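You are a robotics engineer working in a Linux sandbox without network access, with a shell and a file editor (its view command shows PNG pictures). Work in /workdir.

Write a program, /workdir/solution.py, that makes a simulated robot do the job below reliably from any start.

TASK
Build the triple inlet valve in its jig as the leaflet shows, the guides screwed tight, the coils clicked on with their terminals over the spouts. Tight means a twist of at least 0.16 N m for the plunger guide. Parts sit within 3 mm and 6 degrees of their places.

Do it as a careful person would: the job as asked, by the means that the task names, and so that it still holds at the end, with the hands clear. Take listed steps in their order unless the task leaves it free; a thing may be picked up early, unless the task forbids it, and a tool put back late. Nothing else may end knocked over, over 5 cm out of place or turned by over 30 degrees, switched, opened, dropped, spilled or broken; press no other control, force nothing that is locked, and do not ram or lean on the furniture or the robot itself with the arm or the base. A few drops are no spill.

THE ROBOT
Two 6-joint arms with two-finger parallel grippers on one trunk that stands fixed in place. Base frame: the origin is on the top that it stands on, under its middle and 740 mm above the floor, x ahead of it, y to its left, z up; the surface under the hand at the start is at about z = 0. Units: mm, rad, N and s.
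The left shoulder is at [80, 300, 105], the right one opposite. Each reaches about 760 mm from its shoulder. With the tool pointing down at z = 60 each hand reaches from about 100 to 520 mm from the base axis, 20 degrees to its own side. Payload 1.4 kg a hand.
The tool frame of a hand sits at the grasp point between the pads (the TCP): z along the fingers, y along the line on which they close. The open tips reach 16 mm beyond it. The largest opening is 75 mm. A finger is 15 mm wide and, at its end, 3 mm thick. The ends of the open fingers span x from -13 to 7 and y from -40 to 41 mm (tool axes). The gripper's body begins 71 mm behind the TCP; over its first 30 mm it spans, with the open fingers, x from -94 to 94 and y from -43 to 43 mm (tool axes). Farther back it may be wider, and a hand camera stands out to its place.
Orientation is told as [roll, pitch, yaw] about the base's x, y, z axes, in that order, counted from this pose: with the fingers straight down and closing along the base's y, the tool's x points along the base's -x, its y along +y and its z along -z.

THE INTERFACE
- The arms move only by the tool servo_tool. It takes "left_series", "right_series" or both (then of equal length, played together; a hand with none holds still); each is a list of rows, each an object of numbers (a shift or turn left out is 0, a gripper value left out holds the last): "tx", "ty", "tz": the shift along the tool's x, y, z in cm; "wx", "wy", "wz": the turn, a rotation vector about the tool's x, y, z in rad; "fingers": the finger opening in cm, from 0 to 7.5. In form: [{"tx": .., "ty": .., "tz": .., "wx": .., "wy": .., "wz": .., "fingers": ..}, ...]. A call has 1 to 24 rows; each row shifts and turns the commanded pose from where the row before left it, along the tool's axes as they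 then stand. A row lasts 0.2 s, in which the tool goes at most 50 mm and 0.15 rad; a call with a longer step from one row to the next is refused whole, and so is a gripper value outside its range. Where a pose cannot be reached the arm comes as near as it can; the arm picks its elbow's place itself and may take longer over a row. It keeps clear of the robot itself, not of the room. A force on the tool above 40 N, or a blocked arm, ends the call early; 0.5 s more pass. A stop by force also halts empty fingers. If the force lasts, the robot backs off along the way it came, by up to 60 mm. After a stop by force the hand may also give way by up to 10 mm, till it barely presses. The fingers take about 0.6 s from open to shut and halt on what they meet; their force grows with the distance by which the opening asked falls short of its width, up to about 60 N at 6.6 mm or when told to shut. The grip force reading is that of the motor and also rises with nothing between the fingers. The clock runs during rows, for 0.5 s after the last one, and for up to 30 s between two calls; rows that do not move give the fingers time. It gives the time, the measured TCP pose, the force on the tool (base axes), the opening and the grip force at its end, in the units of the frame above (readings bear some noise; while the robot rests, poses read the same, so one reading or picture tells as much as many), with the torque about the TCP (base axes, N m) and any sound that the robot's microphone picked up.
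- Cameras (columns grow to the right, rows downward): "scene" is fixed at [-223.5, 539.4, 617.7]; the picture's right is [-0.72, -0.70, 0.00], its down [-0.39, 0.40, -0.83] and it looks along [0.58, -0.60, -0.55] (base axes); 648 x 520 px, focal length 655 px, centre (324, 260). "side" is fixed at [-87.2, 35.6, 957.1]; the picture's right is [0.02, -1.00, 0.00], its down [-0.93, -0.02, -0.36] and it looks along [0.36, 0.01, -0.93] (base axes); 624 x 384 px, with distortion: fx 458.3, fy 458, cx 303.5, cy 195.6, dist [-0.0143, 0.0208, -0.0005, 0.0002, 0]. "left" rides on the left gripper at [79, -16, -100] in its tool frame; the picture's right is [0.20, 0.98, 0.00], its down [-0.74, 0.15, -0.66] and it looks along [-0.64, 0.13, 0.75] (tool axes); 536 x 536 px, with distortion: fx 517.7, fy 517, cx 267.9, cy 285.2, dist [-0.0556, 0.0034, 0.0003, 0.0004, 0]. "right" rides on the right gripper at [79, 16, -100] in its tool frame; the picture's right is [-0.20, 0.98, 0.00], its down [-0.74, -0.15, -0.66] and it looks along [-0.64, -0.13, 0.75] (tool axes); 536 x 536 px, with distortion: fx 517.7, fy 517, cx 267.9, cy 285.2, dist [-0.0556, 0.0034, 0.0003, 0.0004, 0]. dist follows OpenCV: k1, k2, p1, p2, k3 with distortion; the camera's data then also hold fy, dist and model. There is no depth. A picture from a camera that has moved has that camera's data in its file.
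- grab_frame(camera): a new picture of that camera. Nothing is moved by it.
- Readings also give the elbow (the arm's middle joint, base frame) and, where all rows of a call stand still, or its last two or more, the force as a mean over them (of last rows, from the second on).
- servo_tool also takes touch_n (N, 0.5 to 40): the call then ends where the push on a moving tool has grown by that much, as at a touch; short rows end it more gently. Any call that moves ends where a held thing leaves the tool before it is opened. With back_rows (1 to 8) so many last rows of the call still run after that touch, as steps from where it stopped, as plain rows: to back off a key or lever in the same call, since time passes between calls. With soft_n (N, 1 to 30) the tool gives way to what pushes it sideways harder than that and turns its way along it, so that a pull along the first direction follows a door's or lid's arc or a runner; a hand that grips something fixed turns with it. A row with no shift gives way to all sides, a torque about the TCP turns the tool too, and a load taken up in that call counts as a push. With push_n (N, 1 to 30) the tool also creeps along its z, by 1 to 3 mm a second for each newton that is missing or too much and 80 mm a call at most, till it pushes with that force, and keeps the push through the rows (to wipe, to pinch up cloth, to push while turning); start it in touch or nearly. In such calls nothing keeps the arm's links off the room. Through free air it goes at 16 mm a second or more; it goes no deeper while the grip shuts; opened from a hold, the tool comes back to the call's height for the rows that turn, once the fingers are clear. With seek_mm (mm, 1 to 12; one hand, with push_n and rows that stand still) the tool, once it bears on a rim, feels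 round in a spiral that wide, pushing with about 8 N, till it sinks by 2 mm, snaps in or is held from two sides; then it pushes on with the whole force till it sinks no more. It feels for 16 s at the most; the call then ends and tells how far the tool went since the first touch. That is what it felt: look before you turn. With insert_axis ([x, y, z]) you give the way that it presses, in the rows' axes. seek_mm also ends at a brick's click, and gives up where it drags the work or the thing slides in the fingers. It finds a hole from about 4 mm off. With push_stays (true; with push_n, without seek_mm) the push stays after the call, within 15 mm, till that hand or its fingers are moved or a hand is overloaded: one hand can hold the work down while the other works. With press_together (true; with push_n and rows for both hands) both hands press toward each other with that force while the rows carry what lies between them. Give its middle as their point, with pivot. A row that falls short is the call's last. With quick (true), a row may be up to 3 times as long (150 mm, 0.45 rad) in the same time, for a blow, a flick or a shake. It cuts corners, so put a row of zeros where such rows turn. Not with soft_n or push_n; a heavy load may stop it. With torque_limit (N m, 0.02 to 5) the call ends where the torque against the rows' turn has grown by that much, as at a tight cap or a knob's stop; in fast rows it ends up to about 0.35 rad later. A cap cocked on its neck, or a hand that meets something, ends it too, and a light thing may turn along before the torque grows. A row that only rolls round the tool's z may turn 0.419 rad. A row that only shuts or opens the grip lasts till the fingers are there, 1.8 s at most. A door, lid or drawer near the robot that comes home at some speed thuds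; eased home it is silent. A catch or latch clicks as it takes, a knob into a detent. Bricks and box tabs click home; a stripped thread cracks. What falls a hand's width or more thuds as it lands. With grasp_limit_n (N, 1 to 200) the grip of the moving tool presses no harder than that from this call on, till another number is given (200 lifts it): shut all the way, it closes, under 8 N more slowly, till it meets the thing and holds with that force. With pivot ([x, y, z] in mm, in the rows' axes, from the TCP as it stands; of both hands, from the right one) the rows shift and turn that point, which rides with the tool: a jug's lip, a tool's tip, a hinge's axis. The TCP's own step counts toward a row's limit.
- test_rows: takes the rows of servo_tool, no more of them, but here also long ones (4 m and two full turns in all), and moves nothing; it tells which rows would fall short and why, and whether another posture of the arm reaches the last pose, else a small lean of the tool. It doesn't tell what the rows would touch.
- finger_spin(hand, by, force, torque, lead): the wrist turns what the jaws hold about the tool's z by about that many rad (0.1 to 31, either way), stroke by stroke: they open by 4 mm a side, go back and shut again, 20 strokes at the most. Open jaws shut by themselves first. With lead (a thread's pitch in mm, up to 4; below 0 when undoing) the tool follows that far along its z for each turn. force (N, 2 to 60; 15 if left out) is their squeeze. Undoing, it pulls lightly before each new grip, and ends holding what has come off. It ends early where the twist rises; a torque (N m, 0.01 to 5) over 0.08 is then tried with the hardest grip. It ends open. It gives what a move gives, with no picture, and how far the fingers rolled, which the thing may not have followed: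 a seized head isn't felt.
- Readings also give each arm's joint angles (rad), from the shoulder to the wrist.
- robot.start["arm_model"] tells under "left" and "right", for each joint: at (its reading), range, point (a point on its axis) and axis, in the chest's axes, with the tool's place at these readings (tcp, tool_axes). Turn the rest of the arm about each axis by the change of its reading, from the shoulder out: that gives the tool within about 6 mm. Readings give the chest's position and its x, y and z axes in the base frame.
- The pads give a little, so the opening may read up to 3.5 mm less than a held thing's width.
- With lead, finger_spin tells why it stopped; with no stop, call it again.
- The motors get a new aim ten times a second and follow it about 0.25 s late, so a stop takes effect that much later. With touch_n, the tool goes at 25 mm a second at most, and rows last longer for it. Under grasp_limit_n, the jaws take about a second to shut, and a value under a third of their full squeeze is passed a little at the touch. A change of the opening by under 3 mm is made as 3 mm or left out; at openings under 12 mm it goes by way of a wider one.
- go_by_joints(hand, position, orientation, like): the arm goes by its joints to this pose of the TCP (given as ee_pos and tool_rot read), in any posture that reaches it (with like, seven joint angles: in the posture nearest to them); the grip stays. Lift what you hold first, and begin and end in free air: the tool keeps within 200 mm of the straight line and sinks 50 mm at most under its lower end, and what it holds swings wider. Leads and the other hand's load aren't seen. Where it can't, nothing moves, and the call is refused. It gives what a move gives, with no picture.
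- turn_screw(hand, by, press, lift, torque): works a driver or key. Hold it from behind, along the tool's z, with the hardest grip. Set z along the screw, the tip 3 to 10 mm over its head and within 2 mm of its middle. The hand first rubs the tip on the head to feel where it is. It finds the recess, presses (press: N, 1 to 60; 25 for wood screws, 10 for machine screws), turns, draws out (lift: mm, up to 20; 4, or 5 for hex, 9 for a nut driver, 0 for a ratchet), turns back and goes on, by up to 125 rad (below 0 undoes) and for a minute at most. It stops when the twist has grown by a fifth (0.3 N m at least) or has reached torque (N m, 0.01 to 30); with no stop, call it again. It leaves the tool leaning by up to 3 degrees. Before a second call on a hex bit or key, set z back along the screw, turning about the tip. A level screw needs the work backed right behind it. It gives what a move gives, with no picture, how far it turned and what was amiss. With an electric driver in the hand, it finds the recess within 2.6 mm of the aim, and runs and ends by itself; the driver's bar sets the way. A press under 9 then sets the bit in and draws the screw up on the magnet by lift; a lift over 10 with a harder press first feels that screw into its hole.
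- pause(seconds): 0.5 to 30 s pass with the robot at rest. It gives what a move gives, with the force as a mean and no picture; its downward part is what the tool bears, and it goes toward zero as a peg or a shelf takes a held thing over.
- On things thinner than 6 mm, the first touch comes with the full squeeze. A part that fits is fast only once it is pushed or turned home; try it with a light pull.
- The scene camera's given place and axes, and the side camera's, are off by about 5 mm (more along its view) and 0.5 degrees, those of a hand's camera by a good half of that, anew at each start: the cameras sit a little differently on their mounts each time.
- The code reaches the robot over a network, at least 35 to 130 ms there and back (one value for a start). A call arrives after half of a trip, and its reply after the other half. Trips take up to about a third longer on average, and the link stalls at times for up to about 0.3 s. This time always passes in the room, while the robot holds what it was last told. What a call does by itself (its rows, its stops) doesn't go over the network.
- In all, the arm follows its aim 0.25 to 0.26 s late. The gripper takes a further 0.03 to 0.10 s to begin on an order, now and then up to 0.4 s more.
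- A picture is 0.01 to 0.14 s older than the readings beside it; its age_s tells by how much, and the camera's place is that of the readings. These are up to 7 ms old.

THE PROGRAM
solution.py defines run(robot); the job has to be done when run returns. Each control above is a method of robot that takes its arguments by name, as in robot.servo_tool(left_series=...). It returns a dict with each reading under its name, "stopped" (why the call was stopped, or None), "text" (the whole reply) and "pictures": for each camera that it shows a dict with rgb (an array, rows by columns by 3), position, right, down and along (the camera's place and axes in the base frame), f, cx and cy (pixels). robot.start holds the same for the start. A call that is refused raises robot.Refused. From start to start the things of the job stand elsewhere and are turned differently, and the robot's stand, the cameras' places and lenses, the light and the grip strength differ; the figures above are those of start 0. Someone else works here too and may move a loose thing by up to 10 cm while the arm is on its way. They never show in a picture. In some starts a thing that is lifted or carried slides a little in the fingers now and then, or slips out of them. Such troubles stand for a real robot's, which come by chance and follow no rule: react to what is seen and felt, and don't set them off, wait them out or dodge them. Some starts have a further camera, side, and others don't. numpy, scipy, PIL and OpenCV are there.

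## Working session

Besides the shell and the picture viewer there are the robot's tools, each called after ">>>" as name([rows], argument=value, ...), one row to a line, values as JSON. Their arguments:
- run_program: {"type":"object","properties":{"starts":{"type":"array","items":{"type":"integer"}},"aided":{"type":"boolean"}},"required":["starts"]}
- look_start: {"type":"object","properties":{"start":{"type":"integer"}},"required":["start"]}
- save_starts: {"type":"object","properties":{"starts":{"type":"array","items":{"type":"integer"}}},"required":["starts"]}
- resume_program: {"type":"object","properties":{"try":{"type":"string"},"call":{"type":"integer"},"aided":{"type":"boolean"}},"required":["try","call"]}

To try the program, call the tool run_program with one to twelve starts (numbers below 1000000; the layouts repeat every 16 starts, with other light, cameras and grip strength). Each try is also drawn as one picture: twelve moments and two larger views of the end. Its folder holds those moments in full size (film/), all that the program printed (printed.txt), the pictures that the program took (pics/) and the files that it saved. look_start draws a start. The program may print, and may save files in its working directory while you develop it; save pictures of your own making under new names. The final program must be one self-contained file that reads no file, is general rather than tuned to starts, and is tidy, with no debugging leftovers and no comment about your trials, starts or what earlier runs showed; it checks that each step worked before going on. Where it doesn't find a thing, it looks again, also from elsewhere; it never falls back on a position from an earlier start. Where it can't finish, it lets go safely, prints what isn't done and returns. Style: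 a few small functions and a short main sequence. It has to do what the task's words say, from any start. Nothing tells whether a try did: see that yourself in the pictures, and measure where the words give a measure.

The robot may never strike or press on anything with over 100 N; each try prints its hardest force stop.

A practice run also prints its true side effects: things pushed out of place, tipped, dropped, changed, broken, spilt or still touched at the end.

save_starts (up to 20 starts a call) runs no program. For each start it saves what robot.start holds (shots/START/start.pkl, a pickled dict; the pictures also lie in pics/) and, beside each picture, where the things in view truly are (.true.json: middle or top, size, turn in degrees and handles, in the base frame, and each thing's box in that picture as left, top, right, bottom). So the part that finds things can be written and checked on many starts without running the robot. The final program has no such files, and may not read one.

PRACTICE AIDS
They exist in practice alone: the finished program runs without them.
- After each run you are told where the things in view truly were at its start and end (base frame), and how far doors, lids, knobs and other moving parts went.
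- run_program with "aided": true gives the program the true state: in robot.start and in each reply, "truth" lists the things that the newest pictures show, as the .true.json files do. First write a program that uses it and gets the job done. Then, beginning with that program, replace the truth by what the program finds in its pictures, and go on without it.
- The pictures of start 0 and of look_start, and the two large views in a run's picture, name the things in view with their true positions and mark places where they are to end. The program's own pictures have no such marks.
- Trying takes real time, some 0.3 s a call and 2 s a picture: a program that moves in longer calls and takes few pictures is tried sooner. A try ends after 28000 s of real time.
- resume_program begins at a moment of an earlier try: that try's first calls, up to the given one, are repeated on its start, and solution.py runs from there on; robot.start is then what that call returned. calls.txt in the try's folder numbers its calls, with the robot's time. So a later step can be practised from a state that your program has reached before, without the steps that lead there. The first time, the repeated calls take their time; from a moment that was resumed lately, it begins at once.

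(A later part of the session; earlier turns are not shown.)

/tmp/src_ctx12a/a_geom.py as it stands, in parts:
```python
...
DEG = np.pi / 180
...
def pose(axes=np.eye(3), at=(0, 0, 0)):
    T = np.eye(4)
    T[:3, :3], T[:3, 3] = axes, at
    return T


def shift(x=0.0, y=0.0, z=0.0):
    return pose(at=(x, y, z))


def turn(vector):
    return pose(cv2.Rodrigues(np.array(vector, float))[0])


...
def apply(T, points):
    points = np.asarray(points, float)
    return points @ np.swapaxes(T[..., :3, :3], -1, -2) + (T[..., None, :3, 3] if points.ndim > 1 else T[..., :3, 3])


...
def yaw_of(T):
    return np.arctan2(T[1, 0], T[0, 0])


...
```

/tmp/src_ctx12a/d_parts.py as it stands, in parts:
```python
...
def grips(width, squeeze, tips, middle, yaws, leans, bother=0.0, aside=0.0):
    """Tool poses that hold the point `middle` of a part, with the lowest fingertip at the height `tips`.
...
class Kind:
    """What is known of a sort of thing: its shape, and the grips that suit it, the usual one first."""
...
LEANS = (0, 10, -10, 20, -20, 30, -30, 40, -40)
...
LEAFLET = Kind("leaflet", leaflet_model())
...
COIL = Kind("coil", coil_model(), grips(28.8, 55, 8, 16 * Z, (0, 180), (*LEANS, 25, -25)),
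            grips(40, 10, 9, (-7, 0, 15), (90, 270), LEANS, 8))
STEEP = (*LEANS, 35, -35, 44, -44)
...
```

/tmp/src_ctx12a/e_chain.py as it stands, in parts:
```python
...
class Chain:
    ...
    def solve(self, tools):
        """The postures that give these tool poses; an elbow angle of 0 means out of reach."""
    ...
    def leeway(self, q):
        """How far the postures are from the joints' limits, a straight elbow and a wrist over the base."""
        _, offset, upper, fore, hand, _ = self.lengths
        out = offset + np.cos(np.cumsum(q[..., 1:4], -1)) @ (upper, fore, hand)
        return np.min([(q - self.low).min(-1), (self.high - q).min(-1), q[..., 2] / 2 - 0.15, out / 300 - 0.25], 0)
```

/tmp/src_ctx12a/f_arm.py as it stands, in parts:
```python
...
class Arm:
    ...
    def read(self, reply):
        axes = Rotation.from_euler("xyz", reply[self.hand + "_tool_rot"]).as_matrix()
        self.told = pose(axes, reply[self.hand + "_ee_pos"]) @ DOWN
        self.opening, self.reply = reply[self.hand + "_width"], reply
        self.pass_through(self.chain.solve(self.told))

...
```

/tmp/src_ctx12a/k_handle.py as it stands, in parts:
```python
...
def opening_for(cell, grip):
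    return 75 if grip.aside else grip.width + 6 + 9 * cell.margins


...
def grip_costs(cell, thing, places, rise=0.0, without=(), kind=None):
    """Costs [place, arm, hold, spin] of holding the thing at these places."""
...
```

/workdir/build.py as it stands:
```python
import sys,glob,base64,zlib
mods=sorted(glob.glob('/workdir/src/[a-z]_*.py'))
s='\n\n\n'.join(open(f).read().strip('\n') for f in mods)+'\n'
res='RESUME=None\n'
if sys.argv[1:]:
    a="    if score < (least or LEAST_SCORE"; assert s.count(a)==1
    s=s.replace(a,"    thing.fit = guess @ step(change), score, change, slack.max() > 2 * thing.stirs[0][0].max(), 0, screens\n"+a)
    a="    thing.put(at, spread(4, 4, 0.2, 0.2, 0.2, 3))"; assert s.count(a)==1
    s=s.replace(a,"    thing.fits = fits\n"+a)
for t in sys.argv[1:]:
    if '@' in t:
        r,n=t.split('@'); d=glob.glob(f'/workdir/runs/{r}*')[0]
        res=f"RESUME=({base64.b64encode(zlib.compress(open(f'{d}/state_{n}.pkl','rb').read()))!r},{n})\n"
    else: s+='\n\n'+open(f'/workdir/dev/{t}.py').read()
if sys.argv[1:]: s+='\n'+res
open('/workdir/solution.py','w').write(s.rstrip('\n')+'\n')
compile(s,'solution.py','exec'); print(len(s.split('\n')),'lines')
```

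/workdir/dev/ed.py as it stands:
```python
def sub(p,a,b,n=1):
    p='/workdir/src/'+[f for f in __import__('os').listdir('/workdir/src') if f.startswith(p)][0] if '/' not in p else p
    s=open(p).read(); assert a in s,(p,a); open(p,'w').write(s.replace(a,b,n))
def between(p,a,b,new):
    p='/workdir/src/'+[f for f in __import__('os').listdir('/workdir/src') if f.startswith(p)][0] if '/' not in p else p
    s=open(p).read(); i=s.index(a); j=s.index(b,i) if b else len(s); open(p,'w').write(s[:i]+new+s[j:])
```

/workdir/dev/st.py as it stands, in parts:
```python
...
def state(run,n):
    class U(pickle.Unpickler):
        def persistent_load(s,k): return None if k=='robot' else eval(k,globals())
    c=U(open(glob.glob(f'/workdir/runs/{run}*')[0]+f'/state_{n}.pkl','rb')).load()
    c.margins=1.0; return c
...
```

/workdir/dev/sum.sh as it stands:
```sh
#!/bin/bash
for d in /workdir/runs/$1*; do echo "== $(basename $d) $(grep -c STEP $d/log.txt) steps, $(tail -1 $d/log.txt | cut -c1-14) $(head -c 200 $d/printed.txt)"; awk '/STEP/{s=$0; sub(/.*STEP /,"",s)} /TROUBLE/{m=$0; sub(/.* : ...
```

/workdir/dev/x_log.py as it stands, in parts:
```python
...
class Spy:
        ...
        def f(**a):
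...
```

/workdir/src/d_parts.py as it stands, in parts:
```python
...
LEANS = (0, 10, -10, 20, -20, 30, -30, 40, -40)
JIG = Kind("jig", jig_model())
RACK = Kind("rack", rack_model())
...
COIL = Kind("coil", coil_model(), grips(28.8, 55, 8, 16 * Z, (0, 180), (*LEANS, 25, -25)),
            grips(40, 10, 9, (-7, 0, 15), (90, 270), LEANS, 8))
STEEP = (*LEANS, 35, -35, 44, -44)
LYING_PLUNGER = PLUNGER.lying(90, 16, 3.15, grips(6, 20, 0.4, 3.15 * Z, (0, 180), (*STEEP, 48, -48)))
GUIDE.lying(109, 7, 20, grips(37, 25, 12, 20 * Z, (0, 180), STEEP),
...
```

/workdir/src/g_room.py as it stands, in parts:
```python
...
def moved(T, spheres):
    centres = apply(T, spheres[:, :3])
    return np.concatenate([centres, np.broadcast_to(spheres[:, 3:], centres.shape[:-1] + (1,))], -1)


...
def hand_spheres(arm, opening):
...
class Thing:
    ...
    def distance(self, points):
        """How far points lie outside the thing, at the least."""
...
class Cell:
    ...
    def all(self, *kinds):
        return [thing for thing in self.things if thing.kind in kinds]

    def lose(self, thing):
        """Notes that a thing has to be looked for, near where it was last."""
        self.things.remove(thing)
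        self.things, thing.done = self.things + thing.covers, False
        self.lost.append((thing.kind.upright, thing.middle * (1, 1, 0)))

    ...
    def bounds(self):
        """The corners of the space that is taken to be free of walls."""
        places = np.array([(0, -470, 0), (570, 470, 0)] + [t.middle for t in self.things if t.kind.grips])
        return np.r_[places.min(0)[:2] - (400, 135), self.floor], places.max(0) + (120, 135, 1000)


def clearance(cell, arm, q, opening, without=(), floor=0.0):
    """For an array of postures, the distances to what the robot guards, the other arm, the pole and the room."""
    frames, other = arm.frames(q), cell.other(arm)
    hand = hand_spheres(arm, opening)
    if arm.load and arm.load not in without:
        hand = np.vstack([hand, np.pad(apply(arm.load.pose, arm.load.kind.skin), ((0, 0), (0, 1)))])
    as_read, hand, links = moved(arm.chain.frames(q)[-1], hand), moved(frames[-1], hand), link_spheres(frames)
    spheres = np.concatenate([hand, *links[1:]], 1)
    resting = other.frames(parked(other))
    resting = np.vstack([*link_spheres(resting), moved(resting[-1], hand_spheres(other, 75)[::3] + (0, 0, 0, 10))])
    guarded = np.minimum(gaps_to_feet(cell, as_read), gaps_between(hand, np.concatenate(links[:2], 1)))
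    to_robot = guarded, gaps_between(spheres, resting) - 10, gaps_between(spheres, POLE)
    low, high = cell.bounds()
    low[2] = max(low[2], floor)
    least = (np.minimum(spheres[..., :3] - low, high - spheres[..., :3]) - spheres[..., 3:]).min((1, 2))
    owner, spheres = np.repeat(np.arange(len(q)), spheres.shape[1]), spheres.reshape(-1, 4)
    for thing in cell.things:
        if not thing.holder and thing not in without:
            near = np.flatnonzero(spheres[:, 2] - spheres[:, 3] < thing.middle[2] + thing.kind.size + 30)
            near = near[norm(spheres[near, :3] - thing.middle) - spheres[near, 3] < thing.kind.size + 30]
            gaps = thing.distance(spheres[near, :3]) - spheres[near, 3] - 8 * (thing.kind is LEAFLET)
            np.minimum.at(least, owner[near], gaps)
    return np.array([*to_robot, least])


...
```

```bash
cd /workdir && awk '/STEP fit_coil \(55/{p=1} p' runs/059_start696/log.txt | grep -v "see jig\|see rack" | cut -c1-190 | head -90; ls runs/059_start696/state_* | tail -20
```

```text
[1131  2200s] STEP fit_coil (55.0,)
[1131  2200s] CHECKPOINT fit_coil
[1131  2200s] find_parts
[1131  2200s] fetch coil@[317. -33.  12.]
[1131  2200s]  pick left coil@[317. -33.  12.]
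[1131  2200s]   reach_for left coil@[317. -33.  12.]
[1131  2200s]      HOLD left aside 0.0 lean 0 xdir -130 read [326. -25.  21.] [322. -27.  24.]
[1132  2202s]      fingers 43.8 -> 43.7 0.0 crept [0.1  0.12 0.21]
[1135  2208s]      see coil ok s=0.74  (-0.0 -0.5 1.4 -0.1 -0.1 0.8)
[1136  2209s]      glide [322. -27.  46.] err (0.5 -0.9 2.1 -0.4 -0.4 -0.2) F [-0.2, -0.5, 1.7]
[1137  2210s]      see coil ok s=0.69  (0.2 -0.4 1.1 -0.0 -0.1 -0.1)
[1138  2212s]      glide [322. -27.  24.] err (0.2 -0.7 0.8 -0.1 -0.1 -0.0) F [0.2, 0.6, 1.0]
[1138  2212s]   close_on left coil@[318. -33.  12.]
[1139  2213s]      see coil ok s=0.64  (0.5 0.4 -0.2 -0.2 -0.0 0.5)
[1140  2214s]      settle (0.3 -1.3 0.7 -0.1 -0.0 -0.5) -> (0.2 -0.2 0.1 0.3 -0.0 -0.0) 1
[1141  2216s]      fingers 0 -> 28.6 56.8 crept [ 0.11 -0.09 -0.09]
[1142  2219s]     glide [323. -27.  60.] err (-1.3 1.2 -6.0 0.7 0.7 0.0) F [0.5, -0.1, -1.9]
[1143  2220s]     see coil* ok s=0.68  (0.3 -0.0 0.1 -0.1 -0.2 -0.2)
[1143  2220s] insert left 26
[1144  2222s]     >> servo_tool {} stopped in row 5 (left hand): the held thing left the tool; the commanded pose is now the measured one stopped in row 5 (left hand): the held thing left th
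[1144  2222s]  !! TROUBLE in insert : the arm was stopped on its way
[1144  2222s] free_hands
[1145  2223s]    fingers 75 -> 74.9 0.0 crept [ 0.88 -0.62  1.19]
[1146  2224s]    fingers 75 -> 74.6 0.0 crept [ 0.64 -3.87 -3.33]
[1146  2224s] find_parts
[1146  2224s]  comb_table
[1146  2224s]   search_at
[1151  2233s]      see leaflet out of view
[1151  2233s]   search_at
[1153  2236s]      see leaflet out of view
[1153  2236s]   search_at
[1155  2239s]      see leaflet NO s=0.60  (0.3 3.8 2.5 0.2 -0.1 0.1)
[1155  2239s]   search_at
[1158  2243s]      see leaflet NO s=0.58  (0.9 1.9 2.0 0.1 -0.1 0.0)
[1158  2245s]      see coil ok s=0.66  (-0.1 0.0 0.2 -0.1 -0.1 0.1)
[1158  2245s]    identify coil [423.  39.   0.] True 2.4s ['0.66@0:7', '0.53@0:-173', '0.52@0:-173', '0.34@3:6', '0.34@3:5', '0.33@2:-174', '0.33@1:14', '0.32@2:-175', '0.32@1:-166', '0.31@2
[1158  2245s] fetch coil@[426.  46.  12.]
[1158  2246s]  !! TROUBLE in fetch : the coil cannot be gripped where it is
[1158  2246s] free_hands
[1159  2250s] find_parts
[1159  2250s] fetch coil@[426.  46.  12.]
[1159  2251s]  !! TROUBLE in fetch : the coil cannot be gripped where it is
[1159  2251s] free_hands
[1159  2251s] find_parts
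[1159  2251s] fetch coil@[426.  46.  12.]
[1159  2252s]  !! TROUBLE in fetch : the coil cannot be gripped where it is
[1159  2252s] free_hands
[1159  2252s] find_parts
[1159  2253s] fetch coil@[426.  46.  12.]
[1159  2253s]  !! TROUBLE in fetch : the coil cannot be gripped where it is
[1159  2253s] free_hands
[1159  2253s] find_parts
[1159  2254s] fetch coil@[426.  46.  12.]
[1159  2255s]  !! TROUBLE in fetch : the coil cannot be gripped where it is
[1159  2255s] free_hands
[1159  2255s] find_parts
[1159  2255s] fetch coil@[426.  46.  12.]
[1159  2256s]  !! TROUBLE in fetch : the coil cannot be gripped where it is
[1159  2256s] free_hands
[1159  2256s] find_parts
[1159  2256s] fetch coil@[426.  46.  12.]
[1159  2257s]  !! TROUBLE in fetch : the coil cannot be gripped where it is
[1159  2257s] free_hands
[1159  2257s] find_parts
[1159  2257s] fetch coil@[426.  46.  12.]
[1159  2258s]  !! TROUBLE in fetch : the coil cannot be gripped where it is
[1159  2258s] free_hands
[1159  2258s] find_parts
[1159  2258s] fetch coil@[426.  46.  12.]
[1159  2259s]  !! TROUBLE in fetch : the coil cannot be gripped where it is
[1159  2259s] free_hands
[1159  2259s] find_parts
[1159  2259s] fetch coil@[426.  46.  12.]
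[1159  2260s]  !! TROUBLE in fetch : the coil cannot be gripped where it is
[1159  2260s] free_hands
[1159  2260s] find_parts
[1159  2260s] fetch coil@[426.  46.  12.]
[1159  2261s]  !! TROUBLE in fetch : the coil cannot be gripped where it is
[1159  2261s] free_hands
[1159  2261s] find_parts
[1159  2262s] fetch coil@[426.  46.  12.]
[1159  2263s]  !! TROUBLE in fetch : the coil cannot be gripped where it is
[1159  2263s] free_hands
[1159  2263s] find_parts
[1159  2263s] fetch coil@[426.  46.  12.]
[1159  2264s]  !! TROUBLE in fetch : the coil cannot be gripped where it is
[1159  2264s] free_hands
[1159  2264s] find_parts
[1159  2264s] fetch coil@[426.  46.  12.]
[1159  2265s]  !! TROUBLE in fetch : the coil cannot be gripped where it is
runs/059_start696/state_1006.pkl
runs/059_start696/state_1057.pkl
runs/059_start696/state_1131.pkl
runs/059_start696/state_171.pkl
runs/059_start696/state_200.pkl
runs/059_start696/state_235.pkl
runs/059_start696/state_408.pkl
runs/059_start696/state_441.pkl
runs/059_start696/state_470.pkl
runs/059_start696/state_518.pkl
runs/059_start696/state_604.pkl
runs/059_start696/state_666.pkl
runs/059_start696/state_68.pkl
runs/059_start696/state_788.pkl
runs/059_start696/state_850.pkl
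runs/059_start696/state_945.pkl
```

View /workdir/runs/059_start696/film.png

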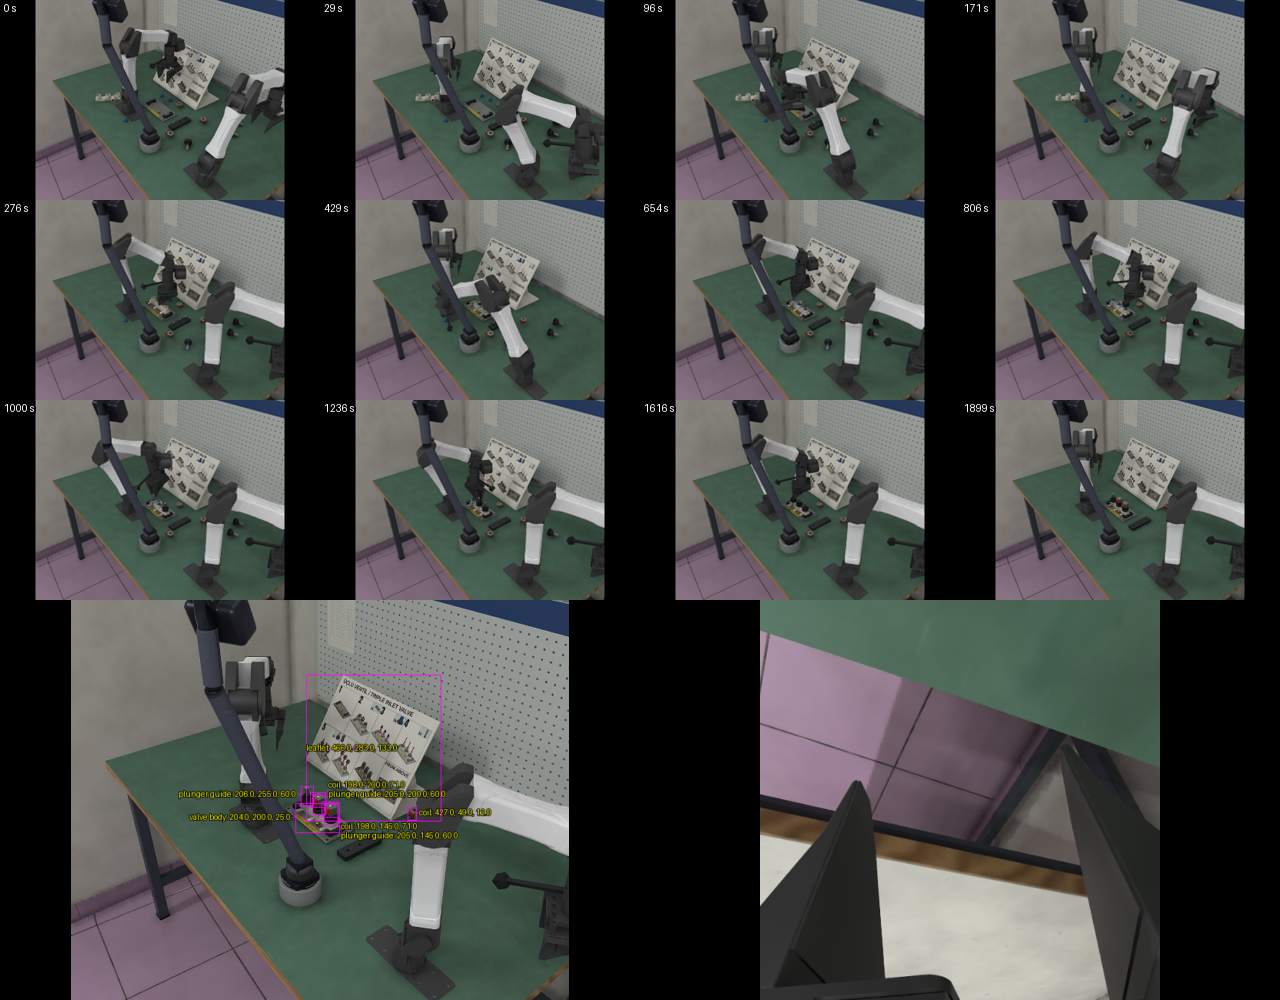

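```bash
cd /workdir && cat dev/st.py; cat > dev/t58.py <<'EOF'
exec(open('/workdir/dev/st.py').read())
cell=state('059_start696',1131)
coil=[t for t in cell.all(COIL) if not t.done][0]
coil.pose=shift(426,46)@turn(Z*7*DEG)@shift(7)
print(cell.all(LEAFLET)[0].pose.round(2), cell.bounds())
for m in (1,0.01):
  cell.margins=m
  print(grip_costs(cell,coil,[coil.pose]).min())
arm=cell.arms[1]
for g,h in COIL.holds:
    T=coil.pose@h; q=np.array([arm.solve(shift(z=z)@T) for z in (0,18,36)])
    print(g.width,T[:3,2].round(2),T[:3,0].round(2),arm.chain.leeway(q).min().round(2),clearance(cell,arm,q,opening_for(cell,g),[coil]).min(1).round(0))
EOF
python3 dev/t58.py
```

```text
exec(open('/workdir/dev/lib.py').read())
LYING_GUIDE=GUIDE.rests[1]
def state(run,n):
    class U(pickle.Unpickler):
        def persistent_load(s,k): return None if k=='robot' else eval(k,globals())
    c=U(open(glob.glob(f'/workdir/runs/{run}*')[0]+f'/state_{n}.pkl','rb')).load()
    c.margins=1.0; return c
LYING_GUIDE=GUIDE.rests[1]
[[  1.     0.04   0.   468.67]
 [ -0.04   1.     0.   275.72]
 [ -0.    -0.     1.     0.03]
 [  0.     0.     0.     1.  ]] (array([-400., -605.,    0.]), array([ 690.  ,  605.  , 1070.69]))
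inf
inf
28.8 [ 0.  0. -1.] [-0.99 -0.12  0.  ] -0.15 [116. 302. 189. -37.]
28.8 [-0.17 -0.02 -0.98] [-0.98 -0.12  0.17] -0.24 [ 99. 312. 191. -21.]
28.8 [ 0.17  0.02 -0.98] [-0.98 -0.12 -0.17] -0.15 [135. 292. 187. -54.]
28.8 [-0.34 -0.04 -0.94] [-0.93 -0.11  0.34] -0.36 [ 85. 322. 193. -13.]
28.8 [ 0.34  0.04 -0.94] [-0.93 -0.11 -0.34] 0.11 [201. 282. 197. -49.]
28.8 [-0.5  -0.06 -0.87] [-0.86 -0.11  0.5 ] -0.47 [ 75. 332. 194. -13.]
28.8 [ 0.5   0.06 -0.87] [-0.86 -0.11 -0.5 ] 0.3 [231. 274. 201. -35.]
28.8 [-0.64 -0.08 -0.77] [-0.76 -0.09  0.64] -0.59 [ 70. 342. 194.  -9.]
28.8 [ 0.64  0.08 -0.77] [-0.76 -0.09 -0.64] 0.44 [224. 269. 203. -32.]
28.8 [-0.42 -0.05 -0.91] [-0.9  -0.11  0.42] -0.41 [ 80. 327. 193. -13.]
28.8 [ 0.42  0.05 -0.91] [-0.9  -0.11 -0.42] 0.22 [230. 278. 200. -37.]
28.8 [ 0.  0. -1.] [0.99 0.12 0.  ] -0.5 [186. 300. 195. -32.]
28.8 [ 0.17  0.02 -0.98] [0.98 0.12 0.17] -0.47 [225. 290. 199. -23.]
28.8 [-0.17 -0.02 -0.98] [ 0.98  0.12 -0.17] -0.55 [123. 311. 183. -52.]
28.8 [ 0.34  0.04 -0.94] [0.93 0.11 0.34] -0.45 [237. 281. 201. -22.]
28.8 [-0.34 -0.04 -0.94] [ 0.93  0.11 -0.34] -0.61 [104. 320. 186. -38.]
28.8 [ 0.5   0.06 -0.87] [0.86 0.11 0.5 ] -0.44 [228. 269. 201. -21.]
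28.8 [-0.5  -0.06 -0.87] [ 0.86  0.11 -0.5 ] -0.68 [ 86. 327. 189. -26.]
28.8 [ 0.64  0.08 -0.77] [0.76 0.09 0.64] -0.46 [223. 253. 199. -19.]
28.8 [-0.64 -0.08 -0.77] [ 0.76  0.09 -0.64] -0.76 [ 69. 335. 191. -15.]
28.8 [ 0.42  0.05 -0.91] [0.9  0.11 0.42] -0.44 [232. 278. 201. -21.]
28.8 [-0.42 -0.05 -0.91] [ 0.9   0.11 -0.42] -0.64 [ 95. 324. 188. -32.]
40 [ 0.  0. -1.] [ 0.12 -0.99  0.  ] -0.15 [117. 291. 174. -52.]
40 [ 0.02 -0.17 -0.98] [ 0.12 -0.98  0.17] -0.23 [103. 281. 166. -44.]
40 [-0.02  0.17 -0.98] [ 0.12 -0.98 -0.17] -0.15 [133. 304. 183. -61.]
40 [ 0.04 -0.34 -0.94] [ 0.11 -0.93  0.34] -0.31 [ 90. 274. 158. -38.]
40 [-0.04  0.34 -0.94] [ 0.11 -0.93 -0.34] 0.07 [189. 316. 199. -54.]
40 [ 0.06 -0.5  -0.87] [ 0.11 -0.86  0.5 ] -0.41 [ 80. 264. 149. -33.]
40 [-0.06  0.5  -0.87] [ 0.11 -0.86 -0.5 ] 0.23 [232. 330. 207. -36.]
40 [ 0.08 -0.64 -0.77] [ 0.09 -0.76  0.64] -0.52 [ 73. 250. 138. -23.]
40 [-0.08  0.64 -0.77] [ 0.09 -0.76 -0.64] 0.35 [247. 344. 211. -16.]
40 [ 0.  0. -1.] [-0.12  0.99  0.  ] 0.03 [185. 319. 202. -42.]
40 [-0.02  0.17 -0.98] [-0.12  0.98  0.17] 0.07 [216. 339. 208. -40.]
40 [ 0.02 -0.17 -0.98] [-0.12  0.98 -0.17] -0.27 [131. 305. 188. -44.]
40 [-0.04  0.34 -0.94] [-0.11  0.93  0.34] 0.1 [233. 358. 212. -40.]
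40 [ 0.04 -0.34 -0.94] [-0.11  0.93 -0.34] -0.36 [116. 300. 179. -51.]
40 [-0.06  0.5  -0.87] [-0.11  0.86  0.5 ] 0.12 [247. 363. 215. -21.]
40 [ 0.06 -0.5  -0.87] [-0.11  0.86 -0.5 ] -0.47 [102. 288. 172. -35.]
40 [-0.08  0.64 -0.77] [-0.09  0.76  0.64] 0.12 [258. 363. 217.   2.]
40 [ 0.08 -0.64 -0.77] [-0.09  0.76 -0.64] -0.58 [ 86. 282. 163. -24.]
```

```bash
cd /workdir && cat > dev/t58.py <<'EOF'
exec(open('/workdir/dev/st.py').read())
import time
rng=np.random.default_rng(0)
def variant(kind,extra):
    old=kind.grips,kind.holds
    kind.grips=(*kind.grips,*extra); kind.holds=[(g,h) for g in kind.grips for h in g.holds]; return old
FAR=(48,-48,56,-56)
EXTRA={COIL:[grips(40,10,9,(-7,0,15),(90,270),FAR,8),grips(28.8,55,8,16*Z,(0,180),FAR,8)]}
for run,n in (('059_start696',1131),('059_start689',None),('059_start699',None)):
    n=n or max(int(f.split('_')[-1][:-4]) for f in glob.glob(f'runs/{run}/state_*'))
    cell=state(run,n); cell.margins=0.1
    coil=[t for t in cell.all(COIL) if not t.done][0]; leaf=cell.all(LEAFLET)[0]
    P=[shift(426,46)@turn(Z*7*DEG)@shift(7)] if n==1131 else []
    while len(P)<60:
        p=np.r_[rng.uniform((60,-450),(520,450)),0]; T=shift(*p)@turn(Z*rng.uniform(0,6.28))
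        d=min(t.distance(apply(T,COIL.corners)).min() for t in cell.things if t is not coil)
        if 1<d<45: P.append(T)
    res=[]
    for extra in ([],EXTRA[COIL][:1],EXTRA[COIL]):
        old=variant(COIL,extra); c=[]
        for T in P: coil.pose=T; c.append(grip_costs(cell,coil,[T]).min())
        COIL.grips,COIL.holds=old; res.append(np.array(c))
    print(run,[np.isinf(c).sum() for c in res],[c[0].round(1) for c in res])
    for T,a in zip(P,res[-1]):
        if np.isinf(a):
            t=min((t for t in cell.things if t is not coil),key=lambda t:t.distance(apply(T,COIL.corners)).min()); print('   ',T[:2,3].round(),round(np.degrees(yaw_of(T))),t.kind.name,t.distance(apply(T,COIL.corners)).min().round())
EOF
time python3 dev/t58.py
```

```text
059_start696 [np.int64(8), np.int64(8), np.int64(8)] [np.float64(inf), np.float64(inf), np.float64(inf)]
    [433.  47.] 7 leaflet 4.0
    [339. 207.] -164 leaflet 8.0
    [ 99. 299.] -77 jig 41.0
    [423.  51.] 80 leaflet 2.0
    [136. 276.] 8 jig 5.0
    [341. 148.] -122 leaflet 8.0
    [126. 224.] -119 jig 11.0
    [117. 313.] 93 jig 25.0
059_start689 [np.int64(2), np.int64(2), np.int64(2)] [np.float64(1.6), np.float64(1.6), np.float64(1.6)]
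    [496. 387.] 152 leaflet 11.0
    [257. -76.] 31 rack 3.0
059_start699 [np.int64(0), np.int64(0), np.int64(0)] [np.float64(13.9), np.float64(13.9), np.float64(13.9)]
real	0m35.372s
user	0m34.880s
sys	0m0.632s
```

```bash
cd /workdir && cat > dev/t59.py <<'EOF'
exec(open('/workdir/dev/st.py').read())
cell=state('059_start696',1131); cell.margins=0.01
coil=[t for t in cell.all(COIL) if not t.done][0]
coil.pose=shift(426,46)@turn(Z*7*DEG)@shift(7)
arm=cell.arms[1]; leaf=cell.all(LEAFLET)[0]
for tips,mid in ((9,(-7,0,15)),(12,(-7,0,17)),(9,(-7,-3,15))):
 for yaw in (90,270):
  for lean in (35,40,44,48,52,56,-35,-40,-44,-48,-52,-56):
    g=grips(40,10,tips,mid,[yaw],[lean],8); T=coil.pose@g.holds[0]
    if T[1,2]<0: continue
    q=np.array([arm.solve(shift(z=z)@T) for z in (0,18,36)]); S=moved(T,hand_spheres(arm,46)); d=leaf.distance(S[:,:3])-S[:,3]; i=d.argmin()
    print(tips,mid,yaw,lean,arm.chain.leeway(q).min().round(2),clearance(cell,arm,q,opening_for(cell,g),[coil]).min(1).round(0),'leaf',d.min().round(),hand_spheres(arm,46)[i].round(),'floor',(S[:,2]-S[:,3]).min().round())
EOF
python3 dev/t59.py
```

```text
9 (-7, 0, 15) 90 -35 0.29 [240. 337. 209. -26.] leaf -18.0 [-84. -33. -66.  10.] floor 9.0
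9 (-7, 0, 15) 90 -40 0.35 [247. 344. 211. -16.] leaf -8.0 [-84. -33. -66.  10.] floor 9.0
9 (-7, 0, 15) 90 -44 0.39 [252. 350. 212.  -8.] leaf 0.0 [-84. -33. -66.  10.] floor 9.0
9 (-7, 0, 15) 90 -48 0.42 [256. 356. 213.   1.] leaf 9.0 [-84. -33. -66.  10.] floor 9.0
9 (-7, 0, 15) 90 -52 0.46 [260. 362. 214.   4.] leaf 12.0 [ -4. -25.  14.   2.] floor 4.0
9 (-7, 0, 15) 90 -56 0.49 [264. 365. 216.  -6.] leaf 13.0 [ -4. -25.  14.   2.] floor -6.0
9 (-7, 0, 15) 270 35 0.13 [253. 363. 216.  -9.] leaf -1.0 [  86.   17. -105.   17.] floor 9.0
9 (-7, 0, 15) 270 40 0.12 [258. 363. 217.   2.] leaf 10.0 [ 6. 25. 14.  2.] floor 9.0
9 (-7, 0, 15) 270 44 0.12 [261. 364. 218.   3.] leaf 11.0 [ 6. 25. 14.  2.] floor 3.0
9 (-7, 0, 15) 270 48 0.1 [265. 364. 218.  -4.] leaf 11.0 [ 6. 25. 14.  2.] floor -4.0
9 (-7, 0, 15) 270 52 0.08 [268. 364. 219. -12.] leaf 12.0 [ 6. 25. 14.  2.] floor -12.0
9 (-7, 0, 15) 270 56 0.06 [270. 365. 219. -20.] leaf 12.0 [ 6. 25. 14.  2.] floor -20.0
12 (-7, 0, 17) 90 -35 0.29 [239. 337. 209. -25.] leaf -17.0 [-84. -33. -66.  10.] floor 12.0
12 (-7, 0, 17) 90 -40 0.34 [246. 345. 211. -15.] leaf -7.0 [-84. -33. -66.  10.] floor 12.0
12 (-7, 0, 17) 90 -44 0.38 [251. 351. 212.  -7.] leaf 1.0 [-84. -33. -66.  10.] floor 12.0
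12 (-7, 0, 17) 90 -48 0.42 [255. 357. 214.   2.] leaf 10.0 [-84. -33. -66.  10.] floor 12.0
12 (-7, 0, 17) 90 -52 0.45 [259. 363. 215.   6.] leaf 14.0 [ -4. -25.  14.   2.] floor 7.0
12 (-7, 0, 17) 90 -56 0.49 [263. 366. 216.  -3.] leaf 14.0 [ -4. -25.  14.   2.] floor -3.0
12 (-7, 0, 17) 270 35 0.13 [252. 364. 216.  -8.] leaf -0.0 [  86.   17. -105.   17.] floor 12.0
12 (-7, 0, 17) 270 40 0.13 [257. 364. 217.   3.] leaf 11.0 [ 6. 25. 14.  2.] floor 12.0
12 (-7, 0, 17) 270 44 0.12 [261. 364. 218.   4.] leaf 12.0 [ 6. 25. 14.  2.] floor 6.0
12 (-7, 0, 17) 270 48 0.11 [264. 365. 218.  -1.] leaf 12.0 [ 6. 25. 14.  2.] floor -1.0
12 (-7, 0, 17) 270 52 0.09 [267. 365. 219.  -9.] leaf 13.0 [ 6. 25. 14.  2.] floor -9.0
12 (-7, 0, 17) 270 56 0.06 [269. 366. 219. -17.] leaf 14.0 [ 6. 25. 14.  2.] floor -17.0
9 (-7, -3, 15) 90 -35 0.3 [240. 339. 209. -23.] leaf -15.0 [-84. -33. -66.  10.] floor 9.0
9 (-7, -3, 15) 90 -40 0.35 [247. 346. 211. -13.] leaf -5.0 [-84. -33. -66.  10.] floor 9.0
9 (-7, -3, 15) 90 -44 0.39 [251. 352. 212.  -5.] leaf 3.0 [-84. -33. -66.  10.] floor 9.0
9 (-7, -3, 15) 90 -48 0.42 [256. 358. 214.   4.] leaf 12.0 [-84. -33. -66.  10.] floor 9.0
9 (-7, -3, 15) 90 -52 0.46 [260. 364. 215.   4.] leaf 15.0 [ -4. -25.  14.   2.] floor 4.0
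9 (-7, -3, 15) 90 -56 0.49 [263. 367. 216.  -6.] leaf 16.0 [ -4. -25.  14.   2.] floor -6.0
9 (-7, -3, 15) 270 35 0.13 [253. 365. 216.  -6.] leaf 2.0 [  86.   17. -105.   17.] floor 9.0
9 (-7, -3, 15) 270 40 0.13 [258. 366. 217.   5.] leaf 13.0 [ 6. 25. 14.  2.] floor 9.0
9 (-7, -3, 15) 270 44 0.12 [261. 366. 218.   3.] leaf 14.0 [ 6. 25. 14.  2.] floor 3.0
9 (-7, -3, 15) 270 48 0.11 [264. 366. 218.  -4.] leaf 14.0 [ 6. 25. 14.  2.] floor -4.0
9 (-7, -3, 15) 270 52 0.09 [267. 366. 219. -12.] leaf 15.0 [ 6. 25. 14.  2.] floor -12.0
9 (-7, -3, 15) 270 56 0.07 [270. 367. 219. -20.] leaf 15.0 [ 6. 25. 14.  2.] floor -20.0
```

```bash
cd /workdir && cp -r src /tmp/src_ctx13a && cat > /tmp/e3.py <<'EOF'
exec(open('/workdir/dev/ed.py').read())
sub('d_','STEEP = (*LEANS, 35, -35, 44, -44)\n','')
sub('d_','JIG = Kind("jig"','STEEP = (*LEANS, 35, -35, 44, -44)\nJIG = Kind("jig"')
sub('d_','grips(40, 10, 9, (-7, 0, 15), (90, 270), LEANS, 8))','grips(40, 10, 9, (-7, 0, 15), (90, 270), (*STEEP, 51, -51), 8))')
sub('g_',"""            gaps = thing.distance(spheres[near, :3]) - spheres[near, 3] - 8 * (thing.kind is LEAFLET)
            np.minimum.at(least, owner[near], gaps)""","""            doubt = (4 + 4 * cell.margins) * (thing.kind is LEAFLET)
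            np.minimum.at(least, owner[near], thing.distance(spheres[near, :3]) - spheres[near, 3] - doubt)""")
EOF
python3 /tmp/e3.py
cat > dev/x_696.py <<'EOF'
def upgrade(cell):
    _S['n']=1146
    for arm in cell.arms: arm.read(cell.robot.start); arm.command=arm.told
    cell.lose([t for t in cell.all(COIL) if not t.done][0])
EOF
cat > dev/t58.py <<'EOF'
exec(open('/workdir/dev/st.py').read())
cell=state('059_start696',1131)
coil=[t for t in cell.all(COIL) if not t.done][0]
coil.pose=shift(426,46)@turn(Z*7*DEG)@shift(7)
for m in (1,0.5,0.25,0.01):
  cell.margins=m; c=grip_costs(cell,coil,[coil.pose]); print(m,np.sort(c.ravel())[:4])
EOF
python3 dev/t58.py; python3 build.py x_log x_full x_696 059_start696@1131; sed -n '1144,1149p' runs/059_start696/calls.txt | cut -c1-150
```

```text
1 [19.72   inf   inf   inf]
0.5 [16.15 18.44 20.21   inf]
0.25 [15.37 16.65 20.21   inf]
0.01 [15.23 15.37 20.21   inf]
2120 lines
1144 1827.4 s servo_tool
1145 1829.2 s servo_tool
1146 1830.8 s servo_tool
1147 1833.7 s servo_tool
1148 1838.3 s servo_tool
1149 1843.7 s servo_tool
```

>>> resume_program(try="059_start696", call=1146)

```text
start 696: the program ran to its end; ended at 1997 s after 93 calls; force stops 0; side effects: none; picture: runs/060_start696/film.png
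truly, at the start (base frame, mm): valve body middle [30.0, 473.0, 17.0], turned 152.0 degrees; diaphragm middle [316.0, 237.0, 10.0], turned 172.0 degrees; diaphragm middle [5.0, 228.0, 10.0], turned 106.0 degrees; plunger middle [215.0, 35.0, 20.0], turned -90.0 degrees; diaphragm middle [302.0, 300.0, 10.0], turned 43.0 degrees; plunger guide middle [457.0, -153.0, 14.0], turned -46.0 degrees; coil middle [113.0, -3.0, 12.0], turned -141.0 degrees; plunger guide middle [370.0, -190.0, 14.0], turned -49.0 degrees; coil middle [321.0, -31.0, 12.0], turned -39.0 degrees; plunger guide middle [134.0, -115.0, 14.0], turned -140.0 degrees; coil middle [316.0, 150.0, 12.0], turned 24.0 degrees; leaflet middle [466.0, 283.0, 133.0], turned -91.0 degrees
truly, at the end (base frame, mm): valve body middle [203.0, 200.0, 25.0], turned -90.0 degrees; diaphragm middle [205.0, 200.0, 44.0], turned -147.0 degrees; diaphragm middle [206.0, 255.0, 44.0], turned 105.0 degrees; plunger guide middle [205.0, 200.0, 60.0], turned -146.0 degrees; coil middle [198.0, 145.0, 71.0], turned -90.0 degrees; plunger guide middle [205.0, 255.0, 60.0], turned -55.0 degrees; coil middle [198.0, 255.0, 71.0], turned -90.0 degrees; plunger guide middle [205.0, 145.0, 60.0], turned 23.0 degrees; coil middle [198.0, 200.0, 71.0], turned -90.0 degrees; leaflet middle [466.0, 283.0, 133.0], turned -91.0 degrees
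```

```bash
cd /workdir; dev/sum.sh 060 12 | cut -c1-150; grep "HOLD\|fingers 0" runs/060_start696/log.txt | cut -c1-150; python3 build.py; awk 'length>120' solution.py; python3 dev/unused.py; python3 -m pyflakes solution.py 2>&1 | head; grep -n "open(\|pickle\|truth\|print(" solution.py; grep -n "#" solution.py | cut -c1-160
```

```text
== 060_start696 1 steps, [1239  2109s]  
[1166  1950s] fit_coil (55.0,) :: the coil cannot be gripped where it is
[1166  1951s]      HOLD right aside 0.0 lean 51 xdir -83 read [431.  53.  25.] [426.  38.  24.]
[1179  1976s]      fingers 0 -> 40.3 8.9 crept [0.88 0.03 0.71]
[1194  2007s]      HOLD left aside 0.0 lean 0 xdir 135 read [212. -61.  24.] [207. -64.  24.]
[1207  2029s]      fingers 0 -> 28.6 56.5 crept [ 0.06 -0.12 -0.31]
1956 lines
names ['_', 'AXES']
attrs []
funcs ['__init__']
long routes 30
long measure 31
long identify 36
long search_at 28
edges ['eye']
200 functions; 0 triple blanks
python3.13: No module named pyflakes
1952:        print(f"Stopped, as {trouble}. Not done:", "; ".join(words for words, *_ in undone(cell)))
20:# ---------------------------------------------------------------- poses (4 x 4)
116:# ---------------------------------------------------------------- solids
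218:# ---------------------------------------------------------------- pictures and model fitting
328:# ---------------------------------------------------------------- the things of the job
475:# ---------------------------------------------------------------- arm geometry
532:# ---------------------------------------------------------------- what is known, and how well
566:# ---------------------------------------------------------------- the arms
744:# ---------------------------------------------------------------- the work cell and the room in it
859:UNKNOWN_HEIGHT = 35.0  # kept free over the table while parts are unaccounted for
860:STRAY_HEIGHT = 16.0  # kept free on every journey, as someone may have moved a part
995:# ---------------------------------------------------------------- measuring with a hand's camera
1149:# ---------------------------------------------------------------- finding things by colour
1260:# ---------------------------------------------------------------- taking stock
1453:# ---------------------------------------------------------------- picking and placing
1610:# ---------------------------------------------------------------- the steps of the job
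1698:TIGHT = 0.4  # N m as read: the 0.16 that is asked for, the wrist's friction and a reserve
1764:STIFFNESS = np.array([80, 80, 80, 20, 10, 10.0])  # N m / rad
```

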